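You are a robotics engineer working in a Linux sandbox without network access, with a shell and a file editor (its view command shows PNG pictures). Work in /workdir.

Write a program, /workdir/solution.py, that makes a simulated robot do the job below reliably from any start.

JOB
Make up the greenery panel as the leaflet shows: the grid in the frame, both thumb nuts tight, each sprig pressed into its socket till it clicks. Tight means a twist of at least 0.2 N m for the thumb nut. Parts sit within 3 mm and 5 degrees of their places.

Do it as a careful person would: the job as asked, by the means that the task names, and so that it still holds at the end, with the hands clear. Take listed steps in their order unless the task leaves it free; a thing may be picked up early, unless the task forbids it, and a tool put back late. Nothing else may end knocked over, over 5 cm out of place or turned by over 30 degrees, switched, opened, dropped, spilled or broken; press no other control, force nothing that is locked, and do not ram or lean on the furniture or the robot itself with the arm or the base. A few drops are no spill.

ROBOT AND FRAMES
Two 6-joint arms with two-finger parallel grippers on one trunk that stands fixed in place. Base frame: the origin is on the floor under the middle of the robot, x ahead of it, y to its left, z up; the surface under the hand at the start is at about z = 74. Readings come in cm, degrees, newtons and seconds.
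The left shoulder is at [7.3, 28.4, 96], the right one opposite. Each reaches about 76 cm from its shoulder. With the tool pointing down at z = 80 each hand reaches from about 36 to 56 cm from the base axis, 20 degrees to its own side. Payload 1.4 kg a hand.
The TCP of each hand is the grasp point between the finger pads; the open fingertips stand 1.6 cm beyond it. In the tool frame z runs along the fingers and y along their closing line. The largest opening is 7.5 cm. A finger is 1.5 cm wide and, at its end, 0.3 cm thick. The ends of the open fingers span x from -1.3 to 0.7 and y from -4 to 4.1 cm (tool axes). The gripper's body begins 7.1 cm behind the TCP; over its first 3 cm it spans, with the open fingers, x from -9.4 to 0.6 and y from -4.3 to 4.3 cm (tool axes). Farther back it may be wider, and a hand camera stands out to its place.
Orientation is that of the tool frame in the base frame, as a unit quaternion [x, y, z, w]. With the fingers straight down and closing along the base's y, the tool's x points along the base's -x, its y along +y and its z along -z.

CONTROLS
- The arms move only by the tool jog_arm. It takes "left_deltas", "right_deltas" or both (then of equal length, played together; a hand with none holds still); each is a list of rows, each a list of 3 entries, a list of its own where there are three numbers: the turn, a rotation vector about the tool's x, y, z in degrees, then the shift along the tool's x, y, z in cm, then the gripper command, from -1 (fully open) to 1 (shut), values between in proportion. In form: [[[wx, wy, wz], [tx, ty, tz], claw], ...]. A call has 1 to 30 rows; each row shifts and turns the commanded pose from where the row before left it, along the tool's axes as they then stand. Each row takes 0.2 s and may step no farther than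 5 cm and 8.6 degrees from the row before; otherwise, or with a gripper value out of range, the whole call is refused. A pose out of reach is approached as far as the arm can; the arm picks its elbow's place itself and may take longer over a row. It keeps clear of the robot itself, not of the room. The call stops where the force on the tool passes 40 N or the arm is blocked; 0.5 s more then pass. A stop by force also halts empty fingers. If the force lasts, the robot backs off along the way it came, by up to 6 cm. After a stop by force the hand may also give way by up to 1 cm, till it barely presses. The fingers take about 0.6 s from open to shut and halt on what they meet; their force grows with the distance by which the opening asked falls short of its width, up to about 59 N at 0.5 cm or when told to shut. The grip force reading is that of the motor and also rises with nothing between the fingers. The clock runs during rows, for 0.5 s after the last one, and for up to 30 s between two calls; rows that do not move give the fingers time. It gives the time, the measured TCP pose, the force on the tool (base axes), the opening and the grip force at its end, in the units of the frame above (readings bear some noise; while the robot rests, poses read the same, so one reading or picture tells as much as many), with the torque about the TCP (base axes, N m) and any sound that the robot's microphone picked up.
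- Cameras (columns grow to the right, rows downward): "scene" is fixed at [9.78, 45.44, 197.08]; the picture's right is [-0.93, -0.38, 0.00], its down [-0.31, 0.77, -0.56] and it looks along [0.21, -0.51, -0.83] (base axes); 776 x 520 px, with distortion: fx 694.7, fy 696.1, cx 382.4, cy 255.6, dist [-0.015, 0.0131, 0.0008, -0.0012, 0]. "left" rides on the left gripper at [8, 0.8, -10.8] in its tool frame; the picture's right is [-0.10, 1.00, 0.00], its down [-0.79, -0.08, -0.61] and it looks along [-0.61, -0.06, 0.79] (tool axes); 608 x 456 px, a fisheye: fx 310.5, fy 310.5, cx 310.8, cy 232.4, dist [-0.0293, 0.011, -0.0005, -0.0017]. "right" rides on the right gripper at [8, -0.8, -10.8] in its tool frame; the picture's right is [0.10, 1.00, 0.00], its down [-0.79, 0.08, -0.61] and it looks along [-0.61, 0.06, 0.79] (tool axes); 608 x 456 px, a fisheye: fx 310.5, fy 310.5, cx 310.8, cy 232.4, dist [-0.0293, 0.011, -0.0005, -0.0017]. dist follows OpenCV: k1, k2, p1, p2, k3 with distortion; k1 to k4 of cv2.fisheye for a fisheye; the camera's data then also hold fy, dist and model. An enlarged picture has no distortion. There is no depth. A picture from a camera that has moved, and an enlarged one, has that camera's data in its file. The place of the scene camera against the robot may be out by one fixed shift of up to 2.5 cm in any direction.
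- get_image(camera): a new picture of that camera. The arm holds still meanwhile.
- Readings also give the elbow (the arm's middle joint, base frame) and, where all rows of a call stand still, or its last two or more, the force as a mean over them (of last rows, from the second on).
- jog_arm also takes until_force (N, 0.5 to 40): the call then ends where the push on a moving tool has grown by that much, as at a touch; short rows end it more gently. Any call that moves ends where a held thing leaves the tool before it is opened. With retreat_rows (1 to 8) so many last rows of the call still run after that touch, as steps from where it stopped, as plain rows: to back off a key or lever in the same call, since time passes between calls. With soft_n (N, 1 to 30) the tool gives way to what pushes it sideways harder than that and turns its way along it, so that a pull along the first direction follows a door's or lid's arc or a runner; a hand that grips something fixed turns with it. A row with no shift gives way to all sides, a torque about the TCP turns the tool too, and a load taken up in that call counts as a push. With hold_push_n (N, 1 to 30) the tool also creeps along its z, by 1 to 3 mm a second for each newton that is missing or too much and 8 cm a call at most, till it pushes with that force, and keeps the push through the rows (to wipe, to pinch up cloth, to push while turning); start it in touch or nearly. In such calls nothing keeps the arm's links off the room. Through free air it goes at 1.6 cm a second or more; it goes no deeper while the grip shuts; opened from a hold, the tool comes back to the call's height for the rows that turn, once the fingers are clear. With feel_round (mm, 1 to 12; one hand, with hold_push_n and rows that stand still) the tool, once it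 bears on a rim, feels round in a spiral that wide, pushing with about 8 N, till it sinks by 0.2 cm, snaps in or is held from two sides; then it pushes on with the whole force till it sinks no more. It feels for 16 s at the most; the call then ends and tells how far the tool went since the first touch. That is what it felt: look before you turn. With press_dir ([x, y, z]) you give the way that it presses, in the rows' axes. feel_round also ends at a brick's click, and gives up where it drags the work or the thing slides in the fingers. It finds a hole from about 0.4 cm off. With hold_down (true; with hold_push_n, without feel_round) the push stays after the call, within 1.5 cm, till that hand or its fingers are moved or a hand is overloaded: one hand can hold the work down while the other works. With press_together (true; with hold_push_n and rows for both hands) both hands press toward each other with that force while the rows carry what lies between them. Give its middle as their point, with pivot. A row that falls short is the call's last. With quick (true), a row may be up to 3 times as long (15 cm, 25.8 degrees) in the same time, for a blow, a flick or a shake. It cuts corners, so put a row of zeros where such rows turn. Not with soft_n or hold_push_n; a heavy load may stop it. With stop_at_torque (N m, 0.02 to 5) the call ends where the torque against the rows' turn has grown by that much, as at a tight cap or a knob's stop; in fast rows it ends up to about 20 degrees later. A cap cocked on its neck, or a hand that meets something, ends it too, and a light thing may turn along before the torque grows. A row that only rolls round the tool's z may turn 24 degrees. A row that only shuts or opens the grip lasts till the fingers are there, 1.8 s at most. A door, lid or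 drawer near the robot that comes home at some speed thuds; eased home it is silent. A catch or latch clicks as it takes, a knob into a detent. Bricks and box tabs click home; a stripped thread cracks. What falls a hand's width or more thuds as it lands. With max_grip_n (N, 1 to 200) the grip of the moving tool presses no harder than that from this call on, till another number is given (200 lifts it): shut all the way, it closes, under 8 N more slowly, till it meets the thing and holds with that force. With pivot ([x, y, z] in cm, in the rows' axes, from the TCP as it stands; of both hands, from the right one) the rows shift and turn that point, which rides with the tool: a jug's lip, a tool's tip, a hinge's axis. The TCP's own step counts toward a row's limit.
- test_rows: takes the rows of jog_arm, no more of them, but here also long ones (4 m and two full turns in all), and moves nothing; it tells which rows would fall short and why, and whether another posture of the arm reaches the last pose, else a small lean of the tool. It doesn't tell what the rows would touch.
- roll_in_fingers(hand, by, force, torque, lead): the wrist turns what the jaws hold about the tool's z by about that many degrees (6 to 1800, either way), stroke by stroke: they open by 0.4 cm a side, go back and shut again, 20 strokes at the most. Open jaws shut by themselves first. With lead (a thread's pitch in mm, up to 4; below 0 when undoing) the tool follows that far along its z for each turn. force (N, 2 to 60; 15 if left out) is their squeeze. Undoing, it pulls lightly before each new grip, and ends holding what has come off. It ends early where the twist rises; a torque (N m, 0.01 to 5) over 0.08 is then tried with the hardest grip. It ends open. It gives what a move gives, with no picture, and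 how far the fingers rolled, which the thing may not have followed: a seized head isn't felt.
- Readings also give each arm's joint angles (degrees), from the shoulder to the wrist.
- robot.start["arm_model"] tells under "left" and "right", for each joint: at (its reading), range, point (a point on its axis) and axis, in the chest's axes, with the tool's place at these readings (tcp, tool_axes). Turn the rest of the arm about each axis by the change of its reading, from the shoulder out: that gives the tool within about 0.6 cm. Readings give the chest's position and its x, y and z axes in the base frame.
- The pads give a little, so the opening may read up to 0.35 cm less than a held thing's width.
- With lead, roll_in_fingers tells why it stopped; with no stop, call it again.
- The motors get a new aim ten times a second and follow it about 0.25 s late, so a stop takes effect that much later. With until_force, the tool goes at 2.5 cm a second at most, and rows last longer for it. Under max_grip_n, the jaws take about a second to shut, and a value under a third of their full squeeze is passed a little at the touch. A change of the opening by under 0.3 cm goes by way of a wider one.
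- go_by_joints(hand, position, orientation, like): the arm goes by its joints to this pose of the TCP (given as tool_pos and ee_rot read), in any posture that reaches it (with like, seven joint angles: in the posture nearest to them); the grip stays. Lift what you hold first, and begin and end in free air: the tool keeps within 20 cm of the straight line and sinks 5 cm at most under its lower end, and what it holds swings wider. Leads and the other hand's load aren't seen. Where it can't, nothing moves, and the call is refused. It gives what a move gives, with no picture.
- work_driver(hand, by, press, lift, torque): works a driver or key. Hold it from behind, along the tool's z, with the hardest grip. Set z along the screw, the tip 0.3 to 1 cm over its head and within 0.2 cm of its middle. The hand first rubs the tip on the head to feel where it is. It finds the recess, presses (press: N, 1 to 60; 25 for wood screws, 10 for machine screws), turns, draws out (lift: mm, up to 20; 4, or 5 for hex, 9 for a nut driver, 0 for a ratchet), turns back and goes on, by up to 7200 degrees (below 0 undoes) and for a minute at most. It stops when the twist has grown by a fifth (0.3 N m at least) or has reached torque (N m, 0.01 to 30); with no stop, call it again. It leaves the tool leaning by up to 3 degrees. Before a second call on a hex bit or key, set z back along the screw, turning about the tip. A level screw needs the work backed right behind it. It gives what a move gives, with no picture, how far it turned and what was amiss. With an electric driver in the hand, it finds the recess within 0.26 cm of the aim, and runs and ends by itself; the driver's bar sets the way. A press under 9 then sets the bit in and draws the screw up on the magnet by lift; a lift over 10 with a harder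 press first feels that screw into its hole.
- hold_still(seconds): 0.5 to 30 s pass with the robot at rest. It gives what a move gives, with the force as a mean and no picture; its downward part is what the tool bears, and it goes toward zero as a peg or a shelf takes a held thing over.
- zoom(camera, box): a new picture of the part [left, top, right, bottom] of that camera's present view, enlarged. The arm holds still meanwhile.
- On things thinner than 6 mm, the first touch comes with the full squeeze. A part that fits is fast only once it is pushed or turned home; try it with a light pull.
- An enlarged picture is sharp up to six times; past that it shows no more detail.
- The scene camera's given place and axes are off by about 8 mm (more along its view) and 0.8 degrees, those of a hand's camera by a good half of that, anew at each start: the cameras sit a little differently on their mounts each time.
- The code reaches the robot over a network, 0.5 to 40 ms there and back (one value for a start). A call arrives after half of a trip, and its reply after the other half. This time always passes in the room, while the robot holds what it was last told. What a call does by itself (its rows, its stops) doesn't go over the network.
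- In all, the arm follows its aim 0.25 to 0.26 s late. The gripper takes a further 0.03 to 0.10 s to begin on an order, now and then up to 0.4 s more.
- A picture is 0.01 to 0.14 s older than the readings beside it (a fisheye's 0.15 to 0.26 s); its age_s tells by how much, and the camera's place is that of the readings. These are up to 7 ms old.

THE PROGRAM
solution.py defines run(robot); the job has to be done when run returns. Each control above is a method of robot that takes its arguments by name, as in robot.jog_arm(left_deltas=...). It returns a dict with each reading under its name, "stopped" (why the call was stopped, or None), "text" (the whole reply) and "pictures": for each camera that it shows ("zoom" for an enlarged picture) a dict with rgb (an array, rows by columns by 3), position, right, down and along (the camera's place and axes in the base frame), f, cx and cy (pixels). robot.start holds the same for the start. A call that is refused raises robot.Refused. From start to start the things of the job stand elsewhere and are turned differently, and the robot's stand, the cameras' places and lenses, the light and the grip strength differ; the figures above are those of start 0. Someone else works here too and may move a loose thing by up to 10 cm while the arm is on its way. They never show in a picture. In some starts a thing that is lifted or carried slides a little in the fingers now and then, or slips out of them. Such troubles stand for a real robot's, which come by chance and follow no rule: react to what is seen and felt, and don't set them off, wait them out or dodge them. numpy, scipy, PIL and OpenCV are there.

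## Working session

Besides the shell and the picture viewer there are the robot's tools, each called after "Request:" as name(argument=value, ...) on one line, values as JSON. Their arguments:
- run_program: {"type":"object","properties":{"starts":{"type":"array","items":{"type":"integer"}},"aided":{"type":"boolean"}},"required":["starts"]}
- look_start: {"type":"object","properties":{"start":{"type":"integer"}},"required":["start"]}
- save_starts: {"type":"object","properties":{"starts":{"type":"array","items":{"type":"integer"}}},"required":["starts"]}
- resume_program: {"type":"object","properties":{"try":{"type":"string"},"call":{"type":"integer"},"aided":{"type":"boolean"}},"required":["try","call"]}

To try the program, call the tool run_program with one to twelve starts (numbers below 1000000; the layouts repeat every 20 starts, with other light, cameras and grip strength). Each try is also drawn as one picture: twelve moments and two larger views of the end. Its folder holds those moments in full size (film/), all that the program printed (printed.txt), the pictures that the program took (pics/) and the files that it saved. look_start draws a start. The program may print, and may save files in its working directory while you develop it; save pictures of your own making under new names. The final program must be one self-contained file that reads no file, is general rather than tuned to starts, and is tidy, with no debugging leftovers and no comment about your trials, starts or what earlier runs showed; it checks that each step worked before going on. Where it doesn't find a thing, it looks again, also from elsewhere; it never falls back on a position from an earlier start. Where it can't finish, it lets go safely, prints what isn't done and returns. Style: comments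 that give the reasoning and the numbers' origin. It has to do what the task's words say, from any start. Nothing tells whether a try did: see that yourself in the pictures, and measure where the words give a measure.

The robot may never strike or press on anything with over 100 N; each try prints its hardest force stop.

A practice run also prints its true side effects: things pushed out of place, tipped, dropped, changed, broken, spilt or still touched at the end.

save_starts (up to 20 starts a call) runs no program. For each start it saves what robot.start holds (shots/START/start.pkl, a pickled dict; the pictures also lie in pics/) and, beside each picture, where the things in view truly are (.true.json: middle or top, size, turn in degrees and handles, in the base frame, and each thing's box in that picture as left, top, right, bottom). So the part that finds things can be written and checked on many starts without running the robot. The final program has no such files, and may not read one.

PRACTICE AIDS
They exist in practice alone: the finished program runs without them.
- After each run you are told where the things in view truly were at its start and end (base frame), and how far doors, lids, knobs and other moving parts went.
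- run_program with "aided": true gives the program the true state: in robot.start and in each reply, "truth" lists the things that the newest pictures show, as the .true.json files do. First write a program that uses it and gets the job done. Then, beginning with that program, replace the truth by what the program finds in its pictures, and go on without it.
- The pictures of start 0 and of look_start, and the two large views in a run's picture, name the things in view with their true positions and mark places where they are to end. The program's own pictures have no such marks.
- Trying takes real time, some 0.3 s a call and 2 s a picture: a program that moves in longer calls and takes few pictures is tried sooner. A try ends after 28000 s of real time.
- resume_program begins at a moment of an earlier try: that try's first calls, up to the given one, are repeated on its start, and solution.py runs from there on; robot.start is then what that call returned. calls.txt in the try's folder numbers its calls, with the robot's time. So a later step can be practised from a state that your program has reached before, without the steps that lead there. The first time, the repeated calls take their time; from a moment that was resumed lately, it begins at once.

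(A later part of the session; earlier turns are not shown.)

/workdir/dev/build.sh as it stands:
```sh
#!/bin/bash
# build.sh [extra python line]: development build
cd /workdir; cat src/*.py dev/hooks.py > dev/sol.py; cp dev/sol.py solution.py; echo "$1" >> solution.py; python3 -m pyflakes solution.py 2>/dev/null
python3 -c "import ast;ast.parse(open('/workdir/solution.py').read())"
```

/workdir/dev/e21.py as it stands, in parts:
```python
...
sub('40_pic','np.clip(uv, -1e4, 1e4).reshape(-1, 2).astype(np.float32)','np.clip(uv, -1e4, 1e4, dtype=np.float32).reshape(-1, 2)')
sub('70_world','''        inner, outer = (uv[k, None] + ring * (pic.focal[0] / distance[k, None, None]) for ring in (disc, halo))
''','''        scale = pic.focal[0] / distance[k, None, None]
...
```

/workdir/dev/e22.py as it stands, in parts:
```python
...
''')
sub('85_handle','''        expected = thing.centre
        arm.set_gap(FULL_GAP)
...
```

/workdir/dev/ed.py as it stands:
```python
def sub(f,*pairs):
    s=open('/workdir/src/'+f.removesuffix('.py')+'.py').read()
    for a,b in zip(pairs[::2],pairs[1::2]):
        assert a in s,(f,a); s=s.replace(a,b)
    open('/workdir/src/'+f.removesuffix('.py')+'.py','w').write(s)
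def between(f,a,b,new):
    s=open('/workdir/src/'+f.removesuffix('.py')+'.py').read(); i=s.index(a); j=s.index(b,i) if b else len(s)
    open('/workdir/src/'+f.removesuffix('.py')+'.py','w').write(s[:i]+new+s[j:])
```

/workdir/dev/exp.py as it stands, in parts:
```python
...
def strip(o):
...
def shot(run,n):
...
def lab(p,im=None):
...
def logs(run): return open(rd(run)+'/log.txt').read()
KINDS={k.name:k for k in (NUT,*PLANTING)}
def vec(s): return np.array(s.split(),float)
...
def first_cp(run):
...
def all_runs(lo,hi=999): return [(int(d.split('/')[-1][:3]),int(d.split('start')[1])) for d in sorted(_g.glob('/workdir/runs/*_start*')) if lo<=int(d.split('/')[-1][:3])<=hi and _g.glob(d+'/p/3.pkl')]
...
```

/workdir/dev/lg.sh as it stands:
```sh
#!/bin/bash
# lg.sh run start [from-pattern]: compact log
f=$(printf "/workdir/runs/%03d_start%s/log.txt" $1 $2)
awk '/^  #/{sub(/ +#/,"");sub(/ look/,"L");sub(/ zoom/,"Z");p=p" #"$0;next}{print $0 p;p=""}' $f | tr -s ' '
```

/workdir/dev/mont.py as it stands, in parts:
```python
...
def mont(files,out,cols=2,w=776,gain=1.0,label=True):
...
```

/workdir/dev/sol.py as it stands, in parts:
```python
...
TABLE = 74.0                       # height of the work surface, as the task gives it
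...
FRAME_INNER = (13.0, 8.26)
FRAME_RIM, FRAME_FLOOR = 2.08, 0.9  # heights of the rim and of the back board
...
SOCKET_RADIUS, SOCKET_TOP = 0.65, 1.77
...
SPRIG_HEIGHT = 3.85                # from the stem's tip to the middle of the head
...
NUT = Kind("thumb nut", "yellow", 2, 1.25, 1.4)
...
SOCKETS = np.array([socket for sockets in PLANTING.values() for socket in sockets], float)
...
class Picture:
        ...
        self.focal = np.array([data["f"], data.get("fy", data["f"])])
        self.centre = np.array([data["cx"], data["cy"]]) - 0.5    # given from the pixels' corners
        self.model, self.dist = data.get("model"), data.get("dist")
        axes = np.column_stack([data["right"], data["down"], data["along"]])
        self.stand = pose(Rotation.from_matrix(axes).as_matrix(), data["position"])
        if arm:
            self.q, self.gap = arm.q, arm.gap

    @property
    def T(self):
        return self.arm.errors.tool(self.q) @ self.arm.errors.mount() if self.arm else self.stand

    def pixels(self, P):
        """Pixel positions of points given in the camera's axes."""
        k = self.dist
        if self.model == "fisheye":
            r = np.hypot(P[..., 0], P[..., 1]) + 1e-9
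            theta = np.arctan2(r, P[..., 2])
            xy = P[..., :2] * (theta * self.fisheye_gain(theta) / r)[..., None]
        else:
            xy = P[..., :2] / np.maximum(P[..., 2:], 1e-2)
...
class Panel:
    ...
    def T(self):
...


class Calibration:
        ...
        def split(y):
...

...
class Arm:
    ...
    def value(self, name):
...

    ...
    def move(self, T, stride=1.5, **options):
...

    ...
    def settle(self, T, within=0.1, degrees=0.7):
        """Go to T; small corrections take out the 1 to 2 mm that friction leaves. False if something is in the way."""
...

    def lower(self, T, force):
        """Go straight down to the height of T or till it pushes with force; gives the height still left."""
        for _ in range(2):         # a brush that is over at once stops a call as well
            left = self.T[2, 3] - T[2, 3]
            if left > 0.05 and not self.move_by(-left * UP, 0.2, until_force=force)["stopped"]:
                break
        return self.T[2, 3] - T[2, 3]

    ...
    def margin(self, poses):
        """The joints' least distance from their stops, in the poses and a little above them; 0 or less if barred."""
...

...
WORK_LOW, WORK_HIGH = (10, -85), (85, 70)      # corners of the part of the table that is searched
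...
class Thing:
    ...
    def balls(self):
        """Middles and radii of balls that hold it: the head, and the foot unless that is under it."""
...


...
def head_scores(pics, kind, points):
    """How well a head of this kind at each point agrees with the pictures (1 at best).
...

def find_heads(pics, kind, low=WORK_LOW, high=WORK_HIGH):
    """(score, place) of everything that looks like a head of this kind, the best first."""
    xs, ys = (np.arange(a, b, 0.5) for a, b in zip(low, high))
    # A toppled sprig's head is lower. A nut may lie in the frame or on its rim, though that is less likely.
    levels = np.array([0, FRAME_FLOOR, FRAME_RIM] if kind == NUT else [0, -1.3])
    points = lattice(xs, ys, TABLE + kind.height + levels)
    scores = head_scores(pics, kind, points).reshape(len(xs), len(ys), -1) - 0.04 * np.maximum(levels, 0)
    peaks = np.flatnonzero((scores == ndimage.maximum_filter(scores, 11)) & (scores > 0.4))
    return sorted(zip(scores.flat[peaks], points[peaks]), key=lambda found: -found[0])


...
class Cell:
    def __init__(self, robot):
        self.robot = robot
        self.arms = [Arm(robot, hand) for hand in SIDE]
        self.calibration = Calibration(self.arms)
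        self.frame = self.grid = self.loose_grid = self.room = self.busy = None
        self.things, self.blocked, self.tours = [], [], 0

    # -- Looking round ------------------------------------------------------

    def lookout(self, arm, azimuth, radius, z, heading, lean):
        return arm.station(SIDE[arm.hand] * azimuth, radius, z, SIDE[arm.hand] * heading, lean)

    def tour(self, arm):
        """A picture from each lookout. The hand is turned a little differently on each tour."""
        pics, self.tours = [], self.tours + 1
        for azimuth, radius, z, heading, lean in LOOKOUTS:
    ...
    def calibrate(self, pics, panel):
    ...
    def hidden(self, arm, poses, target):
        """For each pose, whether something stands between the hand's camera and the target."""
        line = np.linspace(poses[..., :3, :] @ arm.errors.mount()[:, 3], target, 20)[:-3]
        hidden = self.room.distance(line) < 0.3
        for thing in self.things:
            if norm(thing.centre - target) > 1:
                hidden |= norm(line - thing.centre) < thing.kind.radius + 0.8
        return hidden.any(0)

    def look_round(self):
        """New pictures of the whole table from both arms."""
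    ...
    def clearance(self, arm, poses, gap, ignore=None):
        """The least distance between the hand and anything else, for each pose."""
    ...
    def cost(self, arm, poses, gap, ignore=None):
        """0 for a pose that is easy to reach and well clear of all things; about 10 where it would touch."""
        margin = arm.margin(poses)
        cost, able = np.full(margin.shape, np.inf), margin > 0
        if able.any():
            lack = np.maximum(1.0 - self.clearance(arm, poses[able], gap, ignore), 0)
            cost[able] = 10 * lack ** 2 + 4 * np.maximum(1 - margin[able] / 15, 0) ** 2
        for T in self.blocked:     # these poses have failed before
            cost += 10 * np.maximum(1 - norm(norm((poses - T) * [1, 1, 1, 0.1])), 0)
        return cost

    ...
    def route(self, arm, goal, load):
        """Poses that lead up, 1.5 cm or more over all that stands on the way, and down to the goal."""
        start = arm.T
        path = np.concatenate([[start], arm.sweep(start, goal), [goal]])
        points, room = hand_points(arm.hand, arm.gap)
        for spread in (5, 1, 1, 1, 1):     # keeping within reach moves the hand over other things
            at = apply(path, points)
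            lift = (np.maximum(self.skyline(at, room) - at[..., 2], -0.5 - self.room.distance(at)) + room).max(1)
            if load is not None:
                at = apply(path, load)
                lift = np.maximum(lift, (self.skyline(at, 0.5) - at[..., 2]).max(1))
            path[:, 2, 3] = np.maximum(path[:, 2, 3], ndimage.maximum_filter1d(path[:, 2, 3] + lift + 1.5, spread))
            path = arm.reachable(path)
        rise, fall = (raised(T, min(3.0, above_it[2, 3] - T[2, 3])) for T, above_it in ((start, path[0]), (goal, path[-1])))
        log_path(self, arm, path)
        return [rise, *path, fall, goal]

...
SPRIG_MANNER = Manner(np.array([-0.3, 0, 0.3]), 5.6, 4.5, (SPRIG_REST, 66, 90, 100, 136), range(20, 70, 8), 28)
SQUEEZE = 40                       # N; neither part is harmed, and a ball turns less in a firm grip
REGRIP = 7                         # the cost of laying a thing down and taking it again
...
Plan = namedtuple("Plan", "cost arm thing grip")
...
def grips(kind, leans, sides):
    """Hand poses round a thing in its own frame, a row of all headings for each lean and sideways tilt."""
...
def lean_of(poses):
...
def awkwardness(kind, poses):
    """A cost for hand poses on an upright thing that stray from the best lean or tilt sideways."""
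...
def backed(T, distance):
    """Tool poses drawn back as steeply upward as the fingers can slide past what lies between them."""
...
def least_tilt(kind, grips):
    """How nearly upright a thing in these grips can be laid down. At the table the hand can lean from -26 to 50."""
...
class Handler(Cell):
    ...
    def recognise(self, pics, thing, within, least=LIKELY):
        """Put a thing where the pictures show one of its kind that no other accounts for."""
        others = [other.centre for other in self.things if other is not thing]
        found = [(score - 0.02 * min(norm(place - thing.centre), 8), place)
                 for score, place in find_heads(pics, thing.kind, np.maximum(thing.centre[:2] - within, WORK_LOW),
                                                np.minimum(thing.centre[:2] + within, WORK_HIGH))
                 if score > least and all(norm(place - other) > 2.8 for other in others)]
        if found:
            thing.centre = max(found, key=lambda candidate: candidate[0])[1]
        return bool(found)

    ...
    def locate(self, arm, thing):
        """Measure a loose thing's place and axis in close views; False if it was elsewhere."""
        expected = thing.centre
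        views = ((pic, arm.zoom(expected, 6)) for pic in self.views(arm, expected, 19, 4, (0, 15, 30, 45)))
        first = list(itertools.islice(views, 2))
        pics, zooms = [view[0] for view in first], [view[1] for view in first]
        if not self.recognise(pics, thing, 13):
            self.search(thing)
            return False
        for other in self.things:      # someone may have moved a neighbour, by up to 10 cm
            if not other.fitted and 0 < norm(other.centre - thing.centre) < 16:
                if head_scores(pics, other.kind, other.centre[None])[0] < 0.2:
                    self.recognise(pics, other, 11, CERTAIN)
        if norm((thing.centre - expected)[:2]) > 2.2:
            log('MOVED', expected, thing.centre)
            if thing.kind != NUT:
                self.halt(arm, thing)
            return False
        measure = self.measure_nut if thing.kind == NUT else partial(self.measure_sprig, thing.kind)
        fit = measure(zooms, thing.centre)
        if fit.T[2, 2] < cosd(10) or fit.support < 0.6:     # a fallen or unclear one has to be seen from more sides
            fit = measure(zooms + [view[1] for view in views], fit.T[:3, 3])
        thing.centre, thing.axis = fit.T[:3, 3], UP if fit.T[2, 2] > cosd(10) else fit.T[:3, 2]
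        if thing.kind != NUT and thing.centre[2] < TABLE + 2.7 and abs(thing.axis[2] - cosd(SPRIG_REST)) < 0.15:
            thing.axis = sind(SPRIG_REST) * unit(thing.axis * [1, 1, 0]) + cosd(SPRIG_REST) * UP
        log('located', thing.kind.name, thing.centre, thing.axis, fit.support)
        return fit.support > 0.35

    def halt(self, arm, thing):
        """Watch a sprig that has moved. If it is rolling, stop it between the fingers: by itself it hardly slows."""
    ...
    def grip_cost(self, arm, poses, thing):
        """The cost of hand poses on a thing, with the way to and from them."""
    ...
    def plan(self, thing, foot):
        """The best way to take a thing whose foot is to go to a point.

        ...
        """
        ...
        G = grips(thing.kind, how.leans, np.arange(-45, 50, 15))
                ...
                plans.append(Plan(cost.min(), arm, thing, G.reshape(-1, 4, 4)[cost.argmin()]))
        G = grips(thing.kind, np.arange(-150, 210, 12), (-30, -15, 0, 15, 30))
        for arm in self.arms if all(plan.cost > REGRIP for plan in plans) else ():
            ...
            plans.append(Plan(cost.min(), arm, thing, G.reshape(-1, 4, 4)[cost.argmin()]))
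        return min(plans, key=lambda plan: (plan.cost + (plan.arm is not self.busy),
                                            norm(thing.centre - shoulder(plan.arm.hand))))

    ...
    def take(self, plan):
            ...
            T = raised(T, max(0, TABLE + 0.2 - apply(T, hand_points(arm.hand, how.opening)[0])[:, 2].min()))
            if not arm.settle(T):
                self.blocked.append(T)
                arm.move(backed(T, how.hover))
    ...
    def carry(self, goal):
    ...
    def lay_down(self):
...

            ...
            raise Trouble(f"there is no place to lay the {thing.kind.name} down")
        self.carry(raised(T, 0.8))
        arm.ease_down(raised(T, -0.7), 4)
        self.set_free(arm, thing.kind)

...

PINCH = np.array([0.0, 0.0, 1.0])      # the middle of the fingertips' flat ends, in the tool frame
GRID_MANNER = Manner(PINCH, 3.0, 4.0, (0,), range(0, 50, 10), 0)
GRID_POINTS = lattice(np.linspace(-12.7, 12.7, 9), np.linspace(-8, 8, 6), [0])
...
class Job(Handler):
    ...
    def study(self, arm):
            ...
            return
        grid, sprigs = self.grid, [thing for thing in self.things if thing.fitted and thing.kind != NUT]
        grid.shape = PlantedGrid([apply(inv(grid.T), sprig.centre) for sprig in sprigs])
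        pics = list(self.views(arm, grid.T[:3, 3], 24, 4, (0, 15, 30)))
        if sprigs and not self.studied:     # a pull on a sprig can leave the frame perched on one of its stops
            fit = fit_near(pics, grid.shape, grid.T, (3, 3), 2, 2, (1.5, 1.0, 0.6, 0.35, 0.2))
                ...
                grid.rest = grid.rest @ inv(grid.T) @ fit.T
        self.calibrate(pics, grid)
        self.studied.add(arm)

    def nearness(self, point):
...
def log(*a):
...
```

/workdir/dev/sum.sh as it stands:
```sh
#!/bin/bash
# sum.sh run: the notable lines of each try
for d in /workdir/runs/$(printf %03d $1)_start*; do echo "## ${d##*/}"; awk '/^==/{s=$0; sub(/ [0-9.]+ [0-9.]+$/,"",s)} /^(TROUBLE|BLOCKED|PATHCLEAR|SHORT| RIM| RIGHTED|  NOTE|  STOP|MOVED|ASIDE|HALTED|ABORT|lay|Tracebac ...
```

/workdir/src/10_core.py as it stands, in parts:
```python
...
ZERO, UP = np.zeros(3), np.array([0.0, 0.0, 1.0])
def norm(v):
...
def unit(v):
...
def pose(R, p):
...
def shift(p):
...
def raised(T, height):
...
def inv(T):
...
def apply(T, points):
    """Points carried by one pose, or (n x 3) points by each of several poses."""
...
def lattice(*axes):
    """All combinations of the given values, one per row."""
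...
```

```bash
cd /workdir; dev/sum.sh 41 | cut -c1-330 | grep -v 'nowhere to be seen>$'; dev/lg.sh 41 95 | grep -B22 -A8 "STOP" | cut -c1-200 | grep -v -E '^(stem|study)'
```

```text
## 041_start84
== yellow sprig 2: < RIGHTED False>
== purple sprig 1: MOVED MOVED lay lay
## 041_start93
== yellow sprig 1: MOVED lay
== purple sprig 1: <TROUBLE dropped on purpose>
== purple sprig 1: lay
== purple sprig 2: <TROUBLE dropped on purpose>
## 041_start94
== thumb nut 1: RIM RIM RIM
== thumb nut 2: RIM RIM RIM RIM
== yellow sprig 4: <TROUBLE the yellow sprig does not click> lay
== purple sprig 1: lay <TROUBLE dropped on purpose>
== purple sprig 1: MOVED < NOTE 925 heard: pop> lay MOVED lay <SECURED True True>
== purple sprig 2: <TROUBLE dropped on purpose>
== purple sprig 2: MOVED <TROUBLE the purple sprig does not click> lay
== boxwood sprig 1: <TROUBLE dropped on purpose>
== boxwood sprig 2: < NOTE 1499 heard: thud> < NOTE 1500 heard: thud> <TROUBLE dropped on purpose>
== boxwood sprig 3: <ABORT>
## 041_start95
== white sprig 1: <PULLED 8 [-6.8, -6.1, 4.9] [0.55, -0.78, -0.01] 0> < NOTE 370 heard: pop> <SECURED False True> MOVED MOVED
== yellow sprig 2: <PULLED 8 [-5.8, -7.4, -0.2] [0.6, -0.44, -0.11] 0> < NOTE 561 heard: pop> < RIGHTED False> <SECURED True False> < RIGHTED False> <SECURED True False>
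== yellow sprig 4: lay <PULLED 8 [-8.0, -5.9, 4.0] [0.82, -0.94, -0.08] 0>
== purple sprig 2: <PULLED 8 [-0.6, -4.9, 9.9] [0.55, 1.09, -0.02] 0> < NOTE 938 heard: pop> <SECURED False True> MOVED < NOTE 993 right hand out of reach, approached as far as the arm can: row 8 (row 8: joint 6 at its end (1 is at the shoulder); sho> <SHORT [ 32.59 -32.38 80.17] [ 32.43 -32.35 83.83] [ -22.87 -12.87 170.33 -14.
== purple sprig 2: < STOP 1033 stopped in row 4 (right hand): the force on the tool passed its limit at 106 N (the readings are from after the stop);> <BLOCKED [-1.21 -0.46 1.99] [3.2, -2.4, -3.3]> < NOTE 1034 right hand out of reach, approached as far as the arm can: row 2 (row 2: joint 3 at its end (1 is at the shoulder); sh> 
== purple sprig 2: < RIGHTED False> <SECURED True False> <SECURED True True>
== boxwood sprig 1: RIM
== boxwood sprig 2: <PULLED 8 [-1.3, 0.4, 16.3] [0.55, -0.96, 0.07] 0>
== boxwood sprig 3: < RIGHTED False> <TROUBLE the boxwood sprig does not click> lay <SHORT [32.62 1.49 77.27] [33.06 1.19 78.4 ] [ 68.34 54.61 79.91 51.09 124.16 -59.87] [ 66.04 56.01 81.75 50.8 119.85 -58.>
== boxwood sprig 4: < NOTE 1565 heard: pop> <PULLED 8 [-4.4, -2.7, 5.0] [0.41, -0.9, 0.37] 1> <SECURED False True>
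## 041_start96
== thumb nut 2: RIM RIM RIM
== white sprig 1: lay <PULLED 8 [-10.6, -8.1, 6.7] [1.76, -0.09, -0.01] 0>
== yellow sprig 2: <PULLED 8 [-1.7, -9.2, 3.5] [1.2, 0.18, -0.14] 0>
== yellow sprig 4: <PULLED 8 [-0.3, -1.0, 5.9] [1.57, 0.6, 0.03] 0> < NOTE 635 heard: pop> <SECURED False True> MOVED lay
== purple sprig 2: <PULLED 8 [-4.1, -4.7, 0.2] [0.77, -0.11, -0.06] 0>
== boxwood sprig 2: <PULLED 8 [-1.7, -6.7, 10.8] [1.0, 1.12, 0.0] 0>
== boxwood sprig 4: <PULLED 8 [2.1, -11.6, 4.3] [1.47, 0.73, -0.09] 0>
## 041_start97
== the grid in the frame: < NOTE 90 left hand out of reach, approached as far as the arm can: row 1 (row 1: the arm can't take that pose from this posture; >
== thumb nut 1: RIM RIM RIM
== purple sprig 1: < NOTE 600 heard: thud> <TROUBLE dropped on purpose>
== purple sprig 1: MOVED lay lay
== purple sprig 2: <TROUBLE dropped on purpose>
== purple sprig 2: MOVED <BLOCKED [-0.05 -0.55 1.16] [5.0, -8.7, 28.8]> lay MOVED
== boxwood sprig 1: <TROUBLE dropped on purpose>
== boxwood sprig 2: <TROUBLE dropped on purpose>
== boxwood sprig 3: <TROUBLE dropped on purpose>
== boxwood sprig 3: MOVED MOVED MOVED
## 041_start98
== purple sprig 1: <TROUBLE dropped on purpose>
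== purple sprig 1: MOVED lay
== purple sprig 2: <TROUBLE dropped on purpose>
== purple sprig 2: MOVED lay < RIGHTED False> <TROUBLE a purple sprig slipped out of the fingers>
== purple sprig 2: MOVED < STOP 906 stopped in row 4 (right hand): the force on the tool passed its limit at 44 N (the readings are from after the stop); t> <BLOCKED [-0.79 -1.72 2.2 ] [-2.1, -1.9, 4.4]> < NOTE 934 heard: pop> lay <SHORT [32.25 6.83 77.53] [31.37 6.05 77.99] [ 43.91 55.73 72.21 60.65 49.35 -87.03] [ 44.6 55.66 7
== boxwood sprig 1: <TROUBLE dropped on purpose>
== boxwood sprig 1: MOVED lay
== boxwood sprig 2: <TROUBLE dropped on purpose>
== boxwood sprig 2: MOVED lay
== boxwood sprig 3: <TROUBLE dropped on purpose>
== boxwood sprig 3: MOVED MOVED lay lay
== boxwood sprig 4: <TROUBLE dropped on purpose>
## 041_start99
== thumb nut 1: MOVED
== thumb nut 2: < NOTE 362 left hand out of reach, approached as far as the arm can: row 1 (row 1: the arm can't take that pose from this posture;>
== yellow sprig 3: lay lay
== purple sprig 1: <TROUBLE dropped on purpose>
== purple sprig 1: MOVED <BLOCKED [ 0.2 -0.87 1.35] [-4.6, -10.2, 29.2]> <BLOCKED [ 0.12 -0.76 1.31] [-2.1, -10.9, 28.6]> < NOTE 816 heard: pop, pop> lay <SECURED False True> MOVED lay
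== purple sprig 2: <TROUBLE dropped on purpose>
== purple sprig 2: lay
== boxwood sprig 1: <TROUBLE dropped on purpose>
== boxwood sprig 2: <TROUBLE dropped on purpose>
== boxwood sprig 2: MOVED MOVED MOVED MOVED MOVED MOVED
== boxwood sprig 3: <TROUBLE dropped on purpose>
== boxwood sprig 3: MOVED MOVED MOVED
located purple sprig [ 36.08 -31.54 77.18] [ 0.78 -0.62 0.06] 0.47
plan 25.72 right [-0.85 0.5 -0.18]
 NOTE 993 right hand out of reach, approached as far as the arm can: row 8 (row 8: joint 6 at its end (1 is at the shoulder); short by 0.7 cm and 2.0 degrees)
SHORT [ 32.59 -32.38 80.17] [ 32.43 -32.35 83.83] [ -22.87 -12.87 170.33 -14.44 48.57 -117.66] [ -24.75 9.63 173.05 -36.25 45.24 -118.64]
 NOTE 996 right hand out of reach, approached as far as the arm can: row 8 (row 8: joint 6 at its end (1 is at the shoulder); short by 0.5 cm and 1.0 degrees)
SHORT [ 32.59 -32.38 80.17] [ 32.59 -32.23 83.66] [ -22.18 -11.71 171.05 -17.5 48.98 -117.13] [ -24.75 9.63 173.05 -36.25 45.24 -118.64]
TROUBLE the right hand did not get to its place
== purple sprig 2 1073.3 1387.7
perch 0.58 [0.19 0.11 0.1 0. 0.05 0.02] #1002L #1006L #1009L #1012L
located purple sprig [ 36.06 -31.67 77.16] [ 0.78 -0.63 0.03] 0.67
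plan 30.14 right [ 0.58 -0.5 -0.64]
take 0.68 [-0.14 -0.22 0.01] #1032Z
 STOP 1033 stopped in row 4 (right hand): the force on the tool passed its limit at 106 N (the readings are from after the stop); the commanded pose is now the m
BLOCKED [-1.21 -0.46 1.99] [3.2, -2.4, -3.3]
 NOTE 1034 right hand out of reach, approached as far as the arm can: row 2 (row 2: joint 3 at its end (1 is at the shoulder); short by 1.2 cm and 2.0 degrees)
located purple sprig [ 36.1 -31.73 77.07] [ 0.77 -0.64 0.02] 0.68
plan 32.64 right [-0.85 0.5 -0.18]
```

```bash
cd /workdir/dev && cat > t22.py <<'E'
from exp import *
def cases(lo=40,thr=12):
    out=[]
    for run in all_runs(lo):
        L=logs(run).splitlines(); z=None
        for i,l in enumerate(L):
            m=re.match(r'  #(\d+) zoom',l)
            if m: z=int(m[1])
            m=re.match(r'located (\w+ sprig) \[(.*?)\] \[(.*?)\]',l)
            if m and L[i+1].startswith('plan') and float(L[i+1].split()[1])>thr: out.append((run,z,KINDS[m[1]],vec(m[2]),unit(vec(m[3])),float(L[i+1].split()[1]),' '.join(x.split()[0]+('pop' if 'pop' in x else '') for x in L[i+2:i+9] if x.strip()[0] in 'SBN')))
    return out
def setup(run,z,kind,c,a):
    J=first_cp(run); p=shot(run,z); J.things=p.things; J.grid=p.grid
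    if not hasattr(J.grid,'rest'): J.grid.rest=shift(74.9*UP)
    for t in J.things: t.kind=KINDS[t.kind.name]
    t=min((t for t in J.things if t.kind==kind and not t.fitted),key=lambda t:norm(t.centre-c)); t.centre,t.axis=c,a
    J.arms=[p.arm if x.hand==p.arm.hand else x for x in J.arms]; J.busy=p.arm
    return J,p,t
if __name__=='__main__':
  ims=[]
  for run,z,kind,c,a,cost,ev in cases():
    J,p,t=setup(run,z,kind,c,a); ims.append(lab(p))
    print(run,z,kind.name[:3],apply(inv(J.grid.T),c),a@J.grid.T[:3,:3],cost,np.sort([norm(o.centre-c) for o in J.things if o is not t])[:3],ev)
  mont(ims,'/workdir/view/a.png',6,260)
E
python3 t22.py
```

```text
(40, 91) 807 box [ 6.5  -3.66  1.54] [-0.03  0.02 -1.  ] 24.54 [4.57 5.09 5.87] NOTEpop
(40, 91) 1075 box [ 6.91 -3.17  3.35] [-0.76  0.51  0.41] 12.14 [3.24 4.9  5.32] 
(40, 92) 491 yel [-3.02 13.65  0.73] [-0.02 -0.01 -1.  ] 16.45 [11.43 11.68 14.42] 
(41, 84) 590 pur [-36.92 -10.83   0.76] [-0.05  0.01 -1.  ] 12.79 [10.58 16.79 19.36] 
(41, 93) 424 yel [-38.66  11.39   1.26] [-0.42 -0.91 -0.01] 16.57 [ 5.52  9.81 11.3 ] 
(41, 93) 853 pur [-2.69 -1.34  2.7 ] [0. 0. 1.] 25.62 [3.37 4.62 4.79] 
(41, 93) 869 pur [-2.54 -1.61  4.5 ] [0. 0. 1.] 17.37 [2.92 4.27 4.51] 
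(41, 94) 896 pur [0.2  3.93 1.89] [ 0.44  0.55 -0.71] 25.5 [4.4  4.9  8.12] 
(41, 94) 917 pur [0.08 3.96 1.88] [ 0.47  0.49 -0.73] 30.97 [4.48 4.93 8.23] NOTEpop
(41, 95) 990 pur [-3.37  2.16  2.28] [-0.6  -0.8   0.06] 25.72 [4.32 4.7  8.09] NOTE SHORT NOTE SHORT
(41, 95) 1028 pur [-3.56  2.17  2.26] [-0.61 -0.79  0.03] 30.14 [4.44 4.62 7.97] STOP BLOCKED NOTE
(41, 95) 1051 pur [-3.62  2.13  2.17] [-0.62 -0.78  0.02] 32.64 [4.5 4.6 7.9] NOTEpop
(41, 97) 653 pur [  1.19 -13.33   0.9 ] [-0.38 -0.62 -0.69] 15.45 [ 9.35 13.68 15.04] 
(41, 97) 1644 box [4.74 2.86 3.46] [ 0.6  -0.24 -0.77] 20.96 [3.6  3.63 5.5 ] 
(41, 97) 1710 box [2.82 1.27 3.49] [ 0.69 -0.38 -0.62] 38.34 [3.06 4.37 4.93] 
(41, 97) 1726 box [3.46 1.89 6.32] [ 0.95 -0.22  0.2 ] 15.35 [4.29 4.38 4.52] 
(41, 98) 901 pur [-0.45  3.83  2.04] [-0.42 -0.6  -0.68] 25.98 [4.54 5.09 7.78] STOP BLOCKED
(41, 98) 925 pur [-0.41  3.79  2.  ] [-0.39 -0.61 -0.69] 30.54 [4.52 5.1  7.81] NOTEpop
(41, 98) 1121 box [-7.53 -5.85  2.54] [0.46 0.88 0.13] 14.86 [4.64 6.21 6.96] 
(41, 98) 1266 box [ -8.28 -15.48   0.93] [-0.67  0.18 -0.72] 22.8 [11.42 15.26 15.84] 
(41, 98) 1422 box [-6.77 -3.98  6.05] [-0.08 -0.4  -0.91] 24.61 [4.25 4.27 4.34] 
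(41, 99) 531 yel [-11.98  12.11   0.77] [-0.01  0.   -1.  ] 16.63 [ 8.59 12.19 14.89] 
(41, 99) 762 pur [-0.72  3.83  2.4 ] [0. 0. 1.] 20.7 [4.27 4.99 7.49] BLOCKED
(41, 99) 777 pur [-0.87  3.98  2.37] [0. 0. 1.] 30.08 [4.44 5.06 7.45] BLOCKED
(41, 99) 800 pur [-0.69  3.88  2.61] [0. 0. 1.] 30.4 [4.22 4.86 7.49] NOTEpop
(41, 99) 1045 pur [-1.98  3.51  2.61] [-0.75 -0.66  0.05] 23.69 [4.42 6.2  6.23] 
(41, 99) 1077 pur [-2.    3.43  2.53] [-0.75 -0.65  0.11] 23.84 [4.37 6.16 6.31] 
(41, 99) 1464 box [-3.17  2.24  6.46] [-0.07  0.86  0.5 ] 13.22 [4.27 4.36 4.66] 
(41, 99) 1507 box [-35.09 -10.78   3.16] [0. 0. 1.] 17.54 [25.49 26.51 30.35] 
(41, 99) 1614 box [-3.37  2.    6.1 ] [0. 0. 1.] 15.8 [4.24 4.27 4.3 ] 
```

View /workdir/view/a.png

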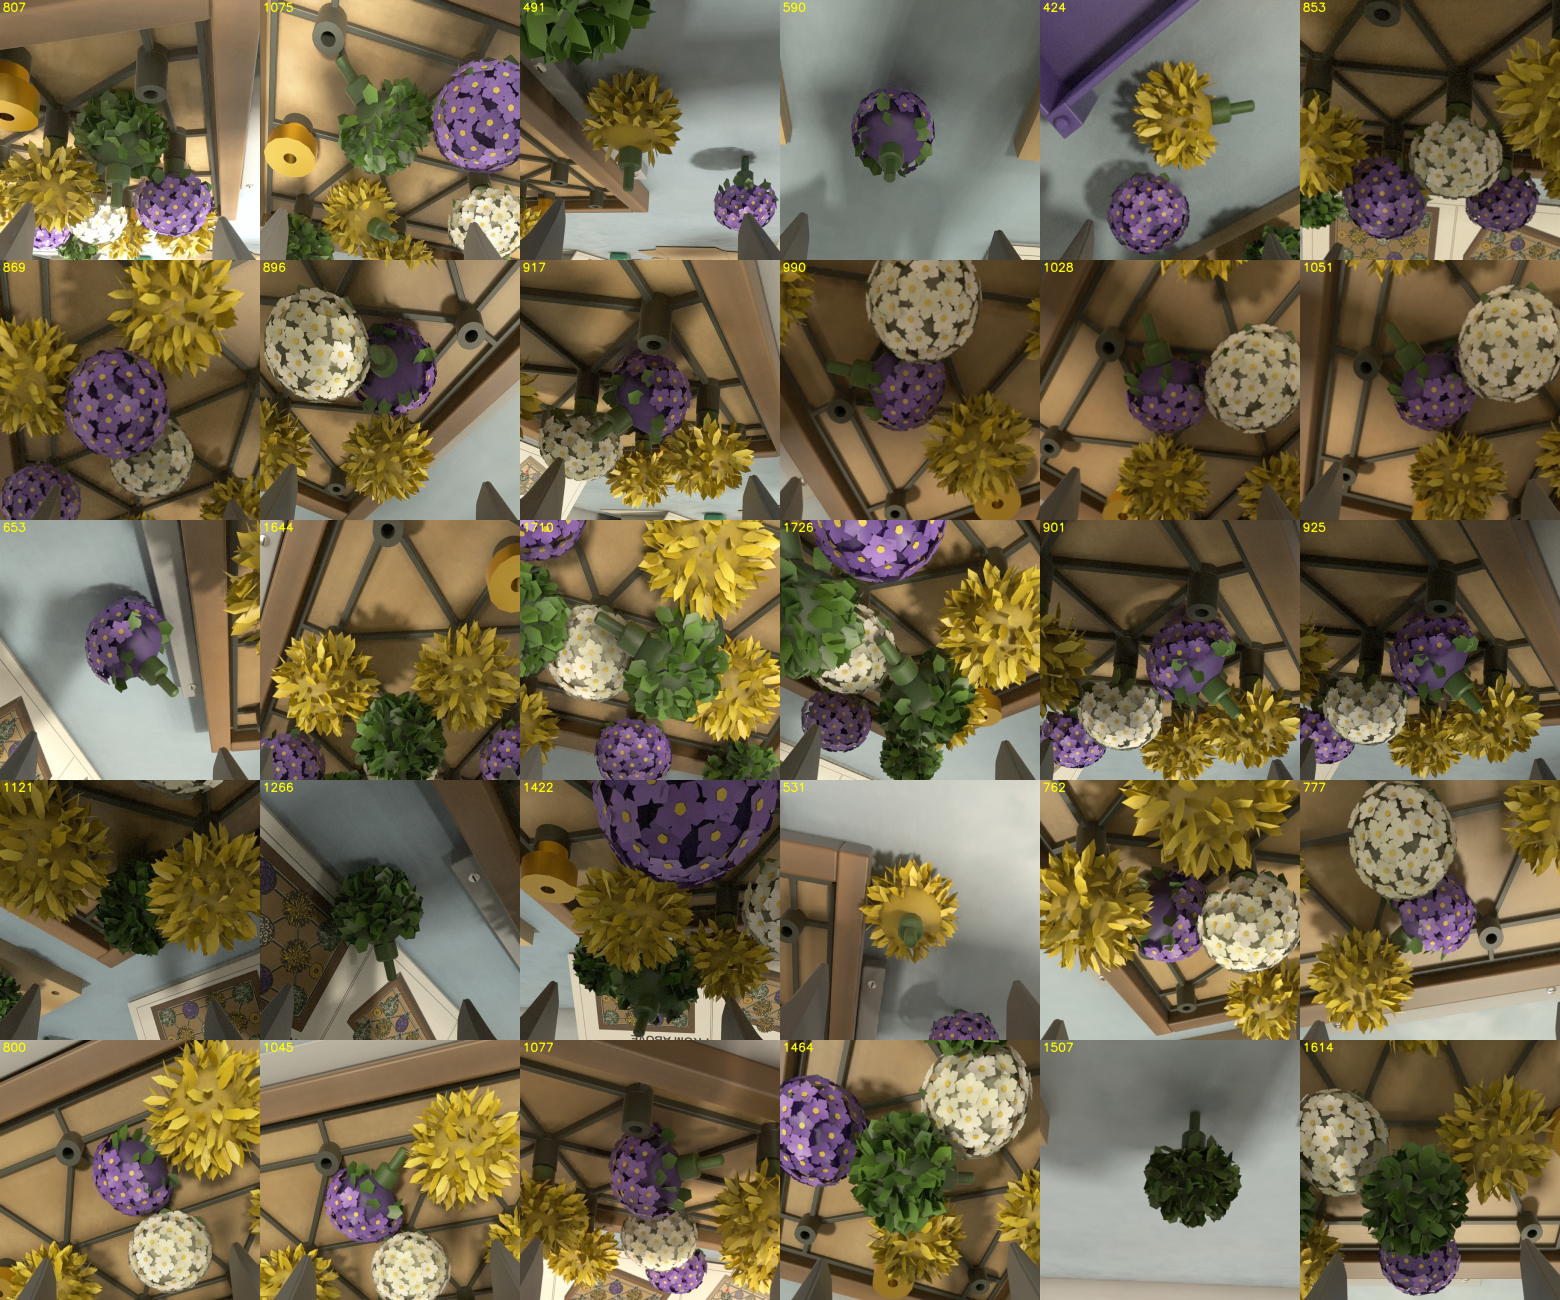

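```bash
cd /workdir/dev && cat > e23.py <<'E'
from ed import *
sub('70_world','def find_heads(pics, kind, low=WORK_LOW, high=WORK_HIGH):','def find_heads(pics, kind, low=WORK_LOW, high=WORK_HIGH, levels=None):',
'''    levels = np.array([0, FRAME_FLOOR, FRAME_RIM] if kind == NUT else [0, -1.3])
''','''    levels = np.array([0, FRAME_FLOOR, FRAME_RIM] if kind == NUT else levels or [0, -1.3])
''','- 0.04 * np.maximum(levels, 0)','- 0.04 * levels * (kind == NUT)')
sub('80_cell','self.things, self.blocked, self.tours = [], [], 0','self.things, self.sockets, self.blocked, self.tours = [], [], [], 0',
'''        for thing in self.things:
            for centre, radius in thing.balls() if thing is not ignore else ():
                offset = points - centre
                offset[..., 2] = np.maximum(offset[..., 2], 0)     # the hand comes and goes from above
                distance = np.minimum(distance, norm(offset) - radius)
''','''        for centre, radius in sum((thing.balls() for thing in self.things if thing is not ignore), self.sockets):
            offset = points - centre
            offset[..., 2] = np.maximum(offset[..., 2], 0)     # the hand comes and goes from above
            distance = np.minimum(distance, norm(offset) - radius)
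''')
sub('90_job','''        self.calibrate(pics, grid)
''','''        self.calibrate(pics, grid)
        self.sockets = [(apply(grid.T, [*xy, SOCKET_TOP - 0.6]), SOCKET_RADIUS + 0.1) for xy in SOCKETS]
''')
E
python3 e23.py; ./build.sh; cat > t23.py <<'E'
from t22 import *
for run,z,kind,c,a,cost,ev in cases():
    J,p,t=setup(run,z,kind,c,a)
    g=apply(inv(J.grid.T),c)
    if abs(g[0])>13 or abs(g[1])>8 or min(norm(o.centre-c) for o in J.things if o is not t)<4: continue
    J.sockets=[(apply(J.grid.T, [*xy, SOCKET_TOP - 0.6]), SOCKET_RADIUS + 0.1) for xy in SOCKETS]
    o=[]; arm=J.busy
    for hold,op,world in (([-.3,0,.3],5.6,0),([.05,0,1.0],5.6,0),([.05,0,1.0],5.0,0),([.05,0,1.0],5.6,1),([.05,0,1.0],5.0,1)):
        G=grips(kind,np.arange(-150,210,12),(-30,-15,0,15,30)) if not world else grips(kind,np.arange(-36,61,12),np.arange(-45,50,15))
        R=G[...,:3,:3] if world else t.T[:3,:3]@G[...,:3,:3]; P=pose(R,c-R@hold).reshape(-1,4,4); P=P[arm.margin(P)>6]
        cl=np.minimum(J.clearance(arm,P,op,t),J.clearance(arm,backed(P,2.25),op,t)); o.append(cl.max()); b=P[cl.argmax()]
    print(run,z,g,np.array(o),int(lean_of(b)),b[2,1].round(2))
E
python3 t23.py
```

```text
(40, 91) 807 [ 6.5  -3.66  1.54] [-0.    0.26 -0.02  0.22  0.05] 11 -0.26
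(41, 94) 896 [0.2  3.93 1.89] [-0.2  -0.03 -0.02  0.01 -0.04] 11 0.71
(41, 94) 917 [0.08 3.96 1.88] [-0.37  0.01 -0.08 -0.01 -0.01] 11 0.71
(41, 95) 990 [-3.37  2.16  2.28] [-0.58 -0.36 -0.36 -0.11  0.02] 24 -0.71
(41, 95) 1028 [-3.56  2.17  2.26] [-0.51 -0.28 -0.28 -0.13  0.01] 24 -0.71
(41, 95) 1051 [-3.62  2.13  2.17] [-0.32 -0.2  -0.23 -0.17 -0.06] 24 -0.71
(41, 97) 1726 [3.46 1.89 6.32] [0.02 0.37 0.35 0.45 0.45] 11 0.5
(41, 98) 901 [-0.45  3.83  2.04] [-0.27 -0.18 -0.16 -0.18 -0.15] 24 0.71
(41, 98) 925 [-0.41  3.79  2.  ] [-0.36 -0.01 -0.11 -0.15 -0.14] 24 0.71
(41, 98) 1121 [-7.53 -5.85  2.54] [0.25 0.67 0.67 0.66 0.64] -12 0.26
(41, 98) 1422 [-6.77 -3.98  6.05] [-0.11  0.28  0.26  0.21  0.2 ] 11 0.5
(41, 99) 762 [-0.72  3.83  2.4 ] [-0.26 -0.2  -0.09 -0.21 -0.14] 24 0.5
(41, 99) 777 [-0.87  3.98  2.37] [-0.34 -0.32 -0.25 -0.27 -0.21] 0 0.71
(41, 99) 800 [-0.69  3.88  2.61] [-0.3  -0.26 -0.09 -0.23 -0.12] 24 0.5
(41, 99) 1045 [-1.98  3.51  2.61] [0.   0.17 0.09 0.58 0.59] 0 0.5
(41, 99) 1077 [-2.    3.43  2.53] [0.12 0.39 0.39 0.38 0.55] 60 0.0
(41, 99) 1464 [-3.17  2.24  6.46] [0.18 0.53 0.51 0.47 0.47] 11 0.5
(41, 99) 1614 [-3.37  2.    6.1 ] [0.03 0.5  0.5  0.51 0.46] 24 -0.5
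```

```bash
cd /workdir/dev && cat > e24.py <<'E'
from ed import *
between('70_world','def find_heads(','    peaks = ','''def find_heads(pics, kind, low=WORK_LOW, high=WORK_HIGH, planted=()):
    """(score, place) of everything that looks like a head of this kind, the best first."""
    xs, ys = (np.arange(a, b, 0.5) for a, b in zip(low, high))
    # A nut may lie in the frame or on its rim, though that is less likely. A toppled sprig's head
    # is lower than a standing one's, and one that has fallen on planted sprigs is higher.
    levels = np.array([0, FRAME_FLOOR, FRAME_RIM] if kind == NUT else [0, -1.3, 1.8, 3.4])
    points = lattice(xs, ys, TABLE + kind.height + levels)
    scores, possible = np.zeros(len(points)), points[:, 2] < TABLE + SPRIG_HEIGHT + 1
    for sprig in planted:
        possible |= norm(points - sprig.centre) < 5.5
    scores[possible] = head_scores(pics, kind, points[possible])
    scores = scores.reshape(len(xs), len(ys), -1) - 0.04 * levels * (kind == NUT)
''')
sub('60_arm','''    def lower(self, T, force):''','''    def feel_to(self, T):
        """Go slowly to T where the hand may meet something; whether it got there."""
        for _ in range(2):         # a brush that is over at once stops a call as well
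            if not self.move(T, 0.2, until_force=10)["stopped"]:
                break
        log('FELT', (self.T - T)[:3, 3], self.value('wrist_force'), bool(self.reply['stopped']))
        return norm((self.T - T)[:3, 3]) < 0.45

    def lower(self, T, force):''','''        for _ in range(2):         # a brush that is over at once stops a call as well
            left =''','''        for _ in range(2):
            left =''')
sub('80_cell','''    # -- Looking round ---''','''    @property
    def planted(self):
        return [thing for thing in self.things if thing.fitted and thing.kind != NUT]

    # -- Looking round ---''',
'''        rise, fall = (raised(T, min(3.0, above_it[2, 3] - T[2, 3])) for T, above_it in ((start, path[0]), (goal, path[-1])))
''','''        rise, fall = np.minimum((path[[0, -1]] - [start, goal])[:, 2, 3], 3)
''','return [rise, *path, fall, goal]','return [raised(start, rise), *path, *(raised(goal, share * fall) for share in (1, 0.5, 0.2, 0))]')
sub('90_job','''PINCH = np.array([0.0, 0.0, 1.0])      # the middle of the fingertips' flat ends, in the tool frame
''','','''        grid, sprigs = self.grid, [thing for thing in self.things if thing.fitted and thing.kind != NUT]
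''','''        grid = self.grid
''','for sprig in sprigs])','for sprig in self.planted])','if sprigs and not self.studied:     #','if self.planted and not self.studied:     #')
sub('85_handle','''SQUEEZE = 40 ''','''PINCH = np.array([0.0, 0.0, 1.0])  # the middle of the fingertips' flat ends, in the tool frame
SQUEEZE = 40 ''',
'''        found = [(score - 0.02 * min(norm(place - thing.centre), 8), place)
                 for score, place in find_heads(pics, thing.kind, np.maximum(thing.centre[:2] - within, WORK_LOW),
                                                np.minimum(thing.centre[:2] + within, WORK_HIGH))
''','''        low, high = np.clip(thing.centre[:2] + [[-within], [within]], WORK_LOW, WORK_HIGH)
        found = [(score - 0.02 * min(norm(place - thing.centre), 8), place)
                 for score, place in find_heads(pics, thing.kind, low, high + 0.1, self.planted)
''','''            if thing.kind != NUT:
                self.halt(arm, thing)''','''            if thing.kind != NUT and any(np.abs(apply(inv(self.frame.T), thing.centre)[:2]) > FRAME_INNER):
                self.halt(arm, thing)''',
'''            if not arm.settle(T):
''','''            if not (arm.settle(T) if self.clearance(arm, T, how.opening, thing) > 0.5 else arm.feel_to(T)):
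''','''        self.carry(raised(T, 0.8))
''','''        self.carry(raised(T, 2.3))     # clear of the table even if its stem points down unseen
        arm.feel_to(raised(T, 0.8))
''')
between('85_handle','''        G = grips(thing.kind, np.arange(-150, 210, 12)''','''        return min(plans''','''        # Only the very fingertips get at a sprig that has fallen between planted ones.
        for side, hold, price in ((30, how.hold, REGRIP), (45, PINCH, REGRIP + 4)):
            G = grips(thing.kind, np.arange(-150, 210, 12), np.arange(-side, side + 1, 15)) @ shift(how.hold - hold)
            for arm in self.arms if all(plan.cost > price for plan in plans) else ():
                cost = (self.grip_cost(arm, thing.T @ G, thing) + awkwardness(thing.kind, G) / 4
                        + least_tilt(thing.kind, G) / 25 + price)
                plans.append(Plan(cost.min(), arm, thing, G.reshape(-1, 4, 4)[cost.argmin()]))
''')
E
python3 e24.py; ./build.sh; cat > t24.py <<'E'
from t22 import *
for run in all_runs(41):
    L=logs(run).splitlines(); seen=0
    for i,l in enumerate(L):
        if 'nowhere' in l and seen<4:
            seen+=1
            ns=[int(m[1]) for x in L[:i] if (m:=re.match(r'  #(\d+) look',x))][-14:]
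            pics=[shot(run,n) for n in ns]; kind=KINDS[' '.join(l.split()[2:4])]; th=pics[-1].things
            pl=[t for t in th if t.fitted and t.kind.name!='thumb nut']
            print(run,ns[-1],kind.name,[(round(float(s),2),p) for s,p in find_heads(pics,kind,planted=pl) if all(norm(p-t.centre)>2.8 for t in th)])
for run,z,kind,c,a,cost,ev in cases():
    J,p,t=setup(run,z,kind,c,a); g=apply(inv(J.grid.T),c)
    if min(norm(o.centre-c) for o in J.things if o is not t)<4: continue
    J.sockets=[(apply(J.grid.T, [*xy, SOCKET_TOP - 0.6]), SOCKET_RADIUS + 0.1) for xy in SOCKETS]
    t0=time.time(); P=J.plan(t,apply(J.grid.T,[10.2,5.89,1.77])); T=t.T@P.grip
    print(run,z,cost,round(P.cost,1),P.arm.hand,inv(P.grip)[:3,3],J.clearance(P.arm,T,5.6,t).round(2),P.arm.margin(T[None]),round(time.time()-t0,1))
E
python3 t24.py
```

```text
(41, 93) 933 purple sprig [(0.52, array([ 25.5 , -75.  ,  76.55])), (0.5, array([ 35.5 , -66.  ,  76.55])), (0.49, array([ 35.  , -73.5 ,  77.85])), (0.47, array([ 25.5 , -65.5 ,  76.55]))]
(41, 93) 983 purple sprig [(0.98, array([ 45.5 , -26.5 ,  81.25])), (0.51, array([ 25.5 , -75.  ,  76.55])), (0.5, array([ 35.5 , -66.  ,  76.55])), (0.48, array([ 35.  , -73.  ,  77.85])), (0.47, array([ 25.5 , -66.  ,  76.55]))]
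(41, 93) 1132 purple sprig [(0.92, array([ 45.5 , -26.5 ,  81.25])), (0.54, array([ 35.  , -65.  ,  77.85])), (0.53, array([ 25.5 , -75.  ,  76.55])), (0.47, array([ 25.  , -66.  ,  76.55])), (0.47, array([ 35.  , -73.5 ,  77.85]))]
(41, 93) 1182 purple sprig [(0.98, array([ 45.5 , -26.5 ,  81.25])), (0.51, array([ 35.  , -65.5 ,  76.55])), (0.5, array([ 25.5 , -73.5 ,  77.85])), (0.48, array([ 35.  , -73.5 ,  77.85])), (0.47, array([ 25.5 , -65.  ,  76.55]))]
(41, 94) 1423 boxwood sprig [(0.72, array([ 52.5 , -12.5 ,  81.25]))]
(41, 94) 1613 boxwood sprig [(0.92, array([ 51.  , -11.  ,  81.25]))]
(41, 94) 1830 boxwood sprig [(0.84, array([ 51.  , -11.  ,  81.25]))]
(41, 94) 1880 boxwood sprig [(0.84, array([ 51.  , -11.  ,  81.25]))]
(41, 97) 1109 boxwood sprig [(0.97, array([ 41.  , -17.  ,  81.25]))]
(41, 97) 1348 boxwood sprig [(0.95, array([ 41.5 , -16.  ,  81.25])), (0.92, array([42.  , -9.  , 81.25]))]
(41, 97) 1501 boxwood sprig [(0.91, array([42.  , -9.  , 81.25])), (0.9, array([ 41.5 , -16.5 ,  81.25]))]
(41, 97) 1551 boxwood sprig [(0.91, array([ 41.5 , -16.  ,  81.25])), (0.89, array([41.5 , -9.  , 81.25]))]
(41, 98) 1642 boxwood sprig [(0.9, array([ 46.5 , -25.5 ,  81.25]))]
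(41, 98) 1692 boxwood sprig [(0.92, array([ 46.5 , -25.5 ,  81.25]))]
(41, 98) 1742 boxwood sprig [(0.89, array([ 46.5 , -25.5 ,  81.25]))]
(41, 98) 1792 boxwood sprig [(0.91, array([ 46.5 , -25.5 ,  81.25]))]
(41, 99) 1242 boxwood sprig [(0.93, array([36.5 , 16.  , 81.25]))]
(41, 99) 1692 boxwood sprig [(0.91, array([36.5 , 16.  , 81.25]))]
(41, 99) 1742 boxwood sprig [(0.9, array([36.  , 16.  , 81.25]))]
(41, 99) 1792 boxwood sprig [(0.94, array([36.5 , 16.  , 81.25]))]
(40, 91) 807 24.54 24.8 right [-0.  0.  1.] 0.27 [40.66] 0.8
(40, 92) 491 16.45 16.5 right [-0.3 -0.   0.3] 0.42 [32.96] 1.1
(41, 84) 590 12.79 13.0 right [-0.3  0.   0.3] 0.73 [15.33] 0.6
(41, 93) 424 16.57 16.2 right [-0.3  0.   0.3] 0.23 [39.72] 0.6
(41, 94) 896 25.5 25.0 right [-0. -0.  1.] -0.01 [15.43] 1.0
(41, 94) 917 30.97 23.8 left [-0. -0.  1.] 0.04 [47.49] 1.0
(41, 95) 990 25.72 25.7 right [-0. -0.  1.] -0.14 [17.69] 1.1
(41, 95) 1028 30.14 23.4 right [ 0. -0.  1.] -0.02 [17.45] 1.0
(41, 95) 1051 32.64 25.2 right [ 0. -0.  1.] -0.11 [17.48] 1.0
(41, 97) 653 15.45 15.5 right [-0.3  0.   0.3] 0.46 [24.46] 1.0
(41, 97) 1726 15.35 15.5 right [-0.3 -0.   0.3] 0.01 [27.3] 1.5
(41, 98) 901 25.98 26.1 right [-0.3  0.   0.3] -0.27 [28.95] 1.0
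(41, 98) 925 30.54 25.4 right [-0.  0.  1.] -0.06 [25.82] 1.1
(41, 98) 1121 14.86 14.7 right [-0. -0.  1.] 0.62 [35.57] 1.0
(41, 98) 1266 22.8 20.1 right [ 0. -0.  1.] 0.47 [31.05] 0.7
(41, 98) 1422 24.61 23.7 right [0. 0. 1.] 0.15 [49.93] 0.9
(41, 99) 531 16.63 18.1 right [-0.3  0.   0.3] 0.28 [64.3] 1.1
(41, 99) 762 20.7 20.4 left [-0.3  0.   0.3] -0.24 [28.55] 1.7
(41, 99) 777 30.08 22.6 left [-0.3  0.   0.3] -0.33 [28.17] 1.6
(41, 99) 800 30.4 20.9 left [-0.3 -0.   0.3] -0.29 [21.3] 1.5
(41, 99) 1045 23.69 15.5 right [-0.3  0.   0.3] 0.17 [52.36] 1.1
(41, 99) 1077 23.84 16.1 right [-0.  0.  1.] 0.42 [50.81] 1.1
(41, 99) 1464 13.22 9.5 left [-0.3  0.   0.3] 0.14 [40.58] 0.8
(41, 99) 1507 17.54 13.6 right [ 0. -0.  1.] 0.7 [10.24] 0.4
(41, 99) 1614 15.8 14.8 left [0. 0. 1.] 0.45 [40.46] 1.4
```

```bash
cd /workdir/dev && cat > e25.py <<'E'
from ed import *
sub('80_cell','cost[able] = 10 * lack ** 2 + 4 *','cost[able] = 10 * lack ** 2 + 30 * np.maximum(lack - 1, 0) + 4 *')
E
python3 e25.py; sed -i 's/|SECURED|/|SECURED|FELT.*True|/' sum.sh
./build.sh "STEP_CALLS=600
if START in (101,102): pulls({W1:0,Y2:1.2,Y4:0,P2:1.2,B2:0,B4:1.2})
elif START!=91: panel_drops([Y4,P1,P2,B1,B3,B4])"
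```

```text
(no output)
```

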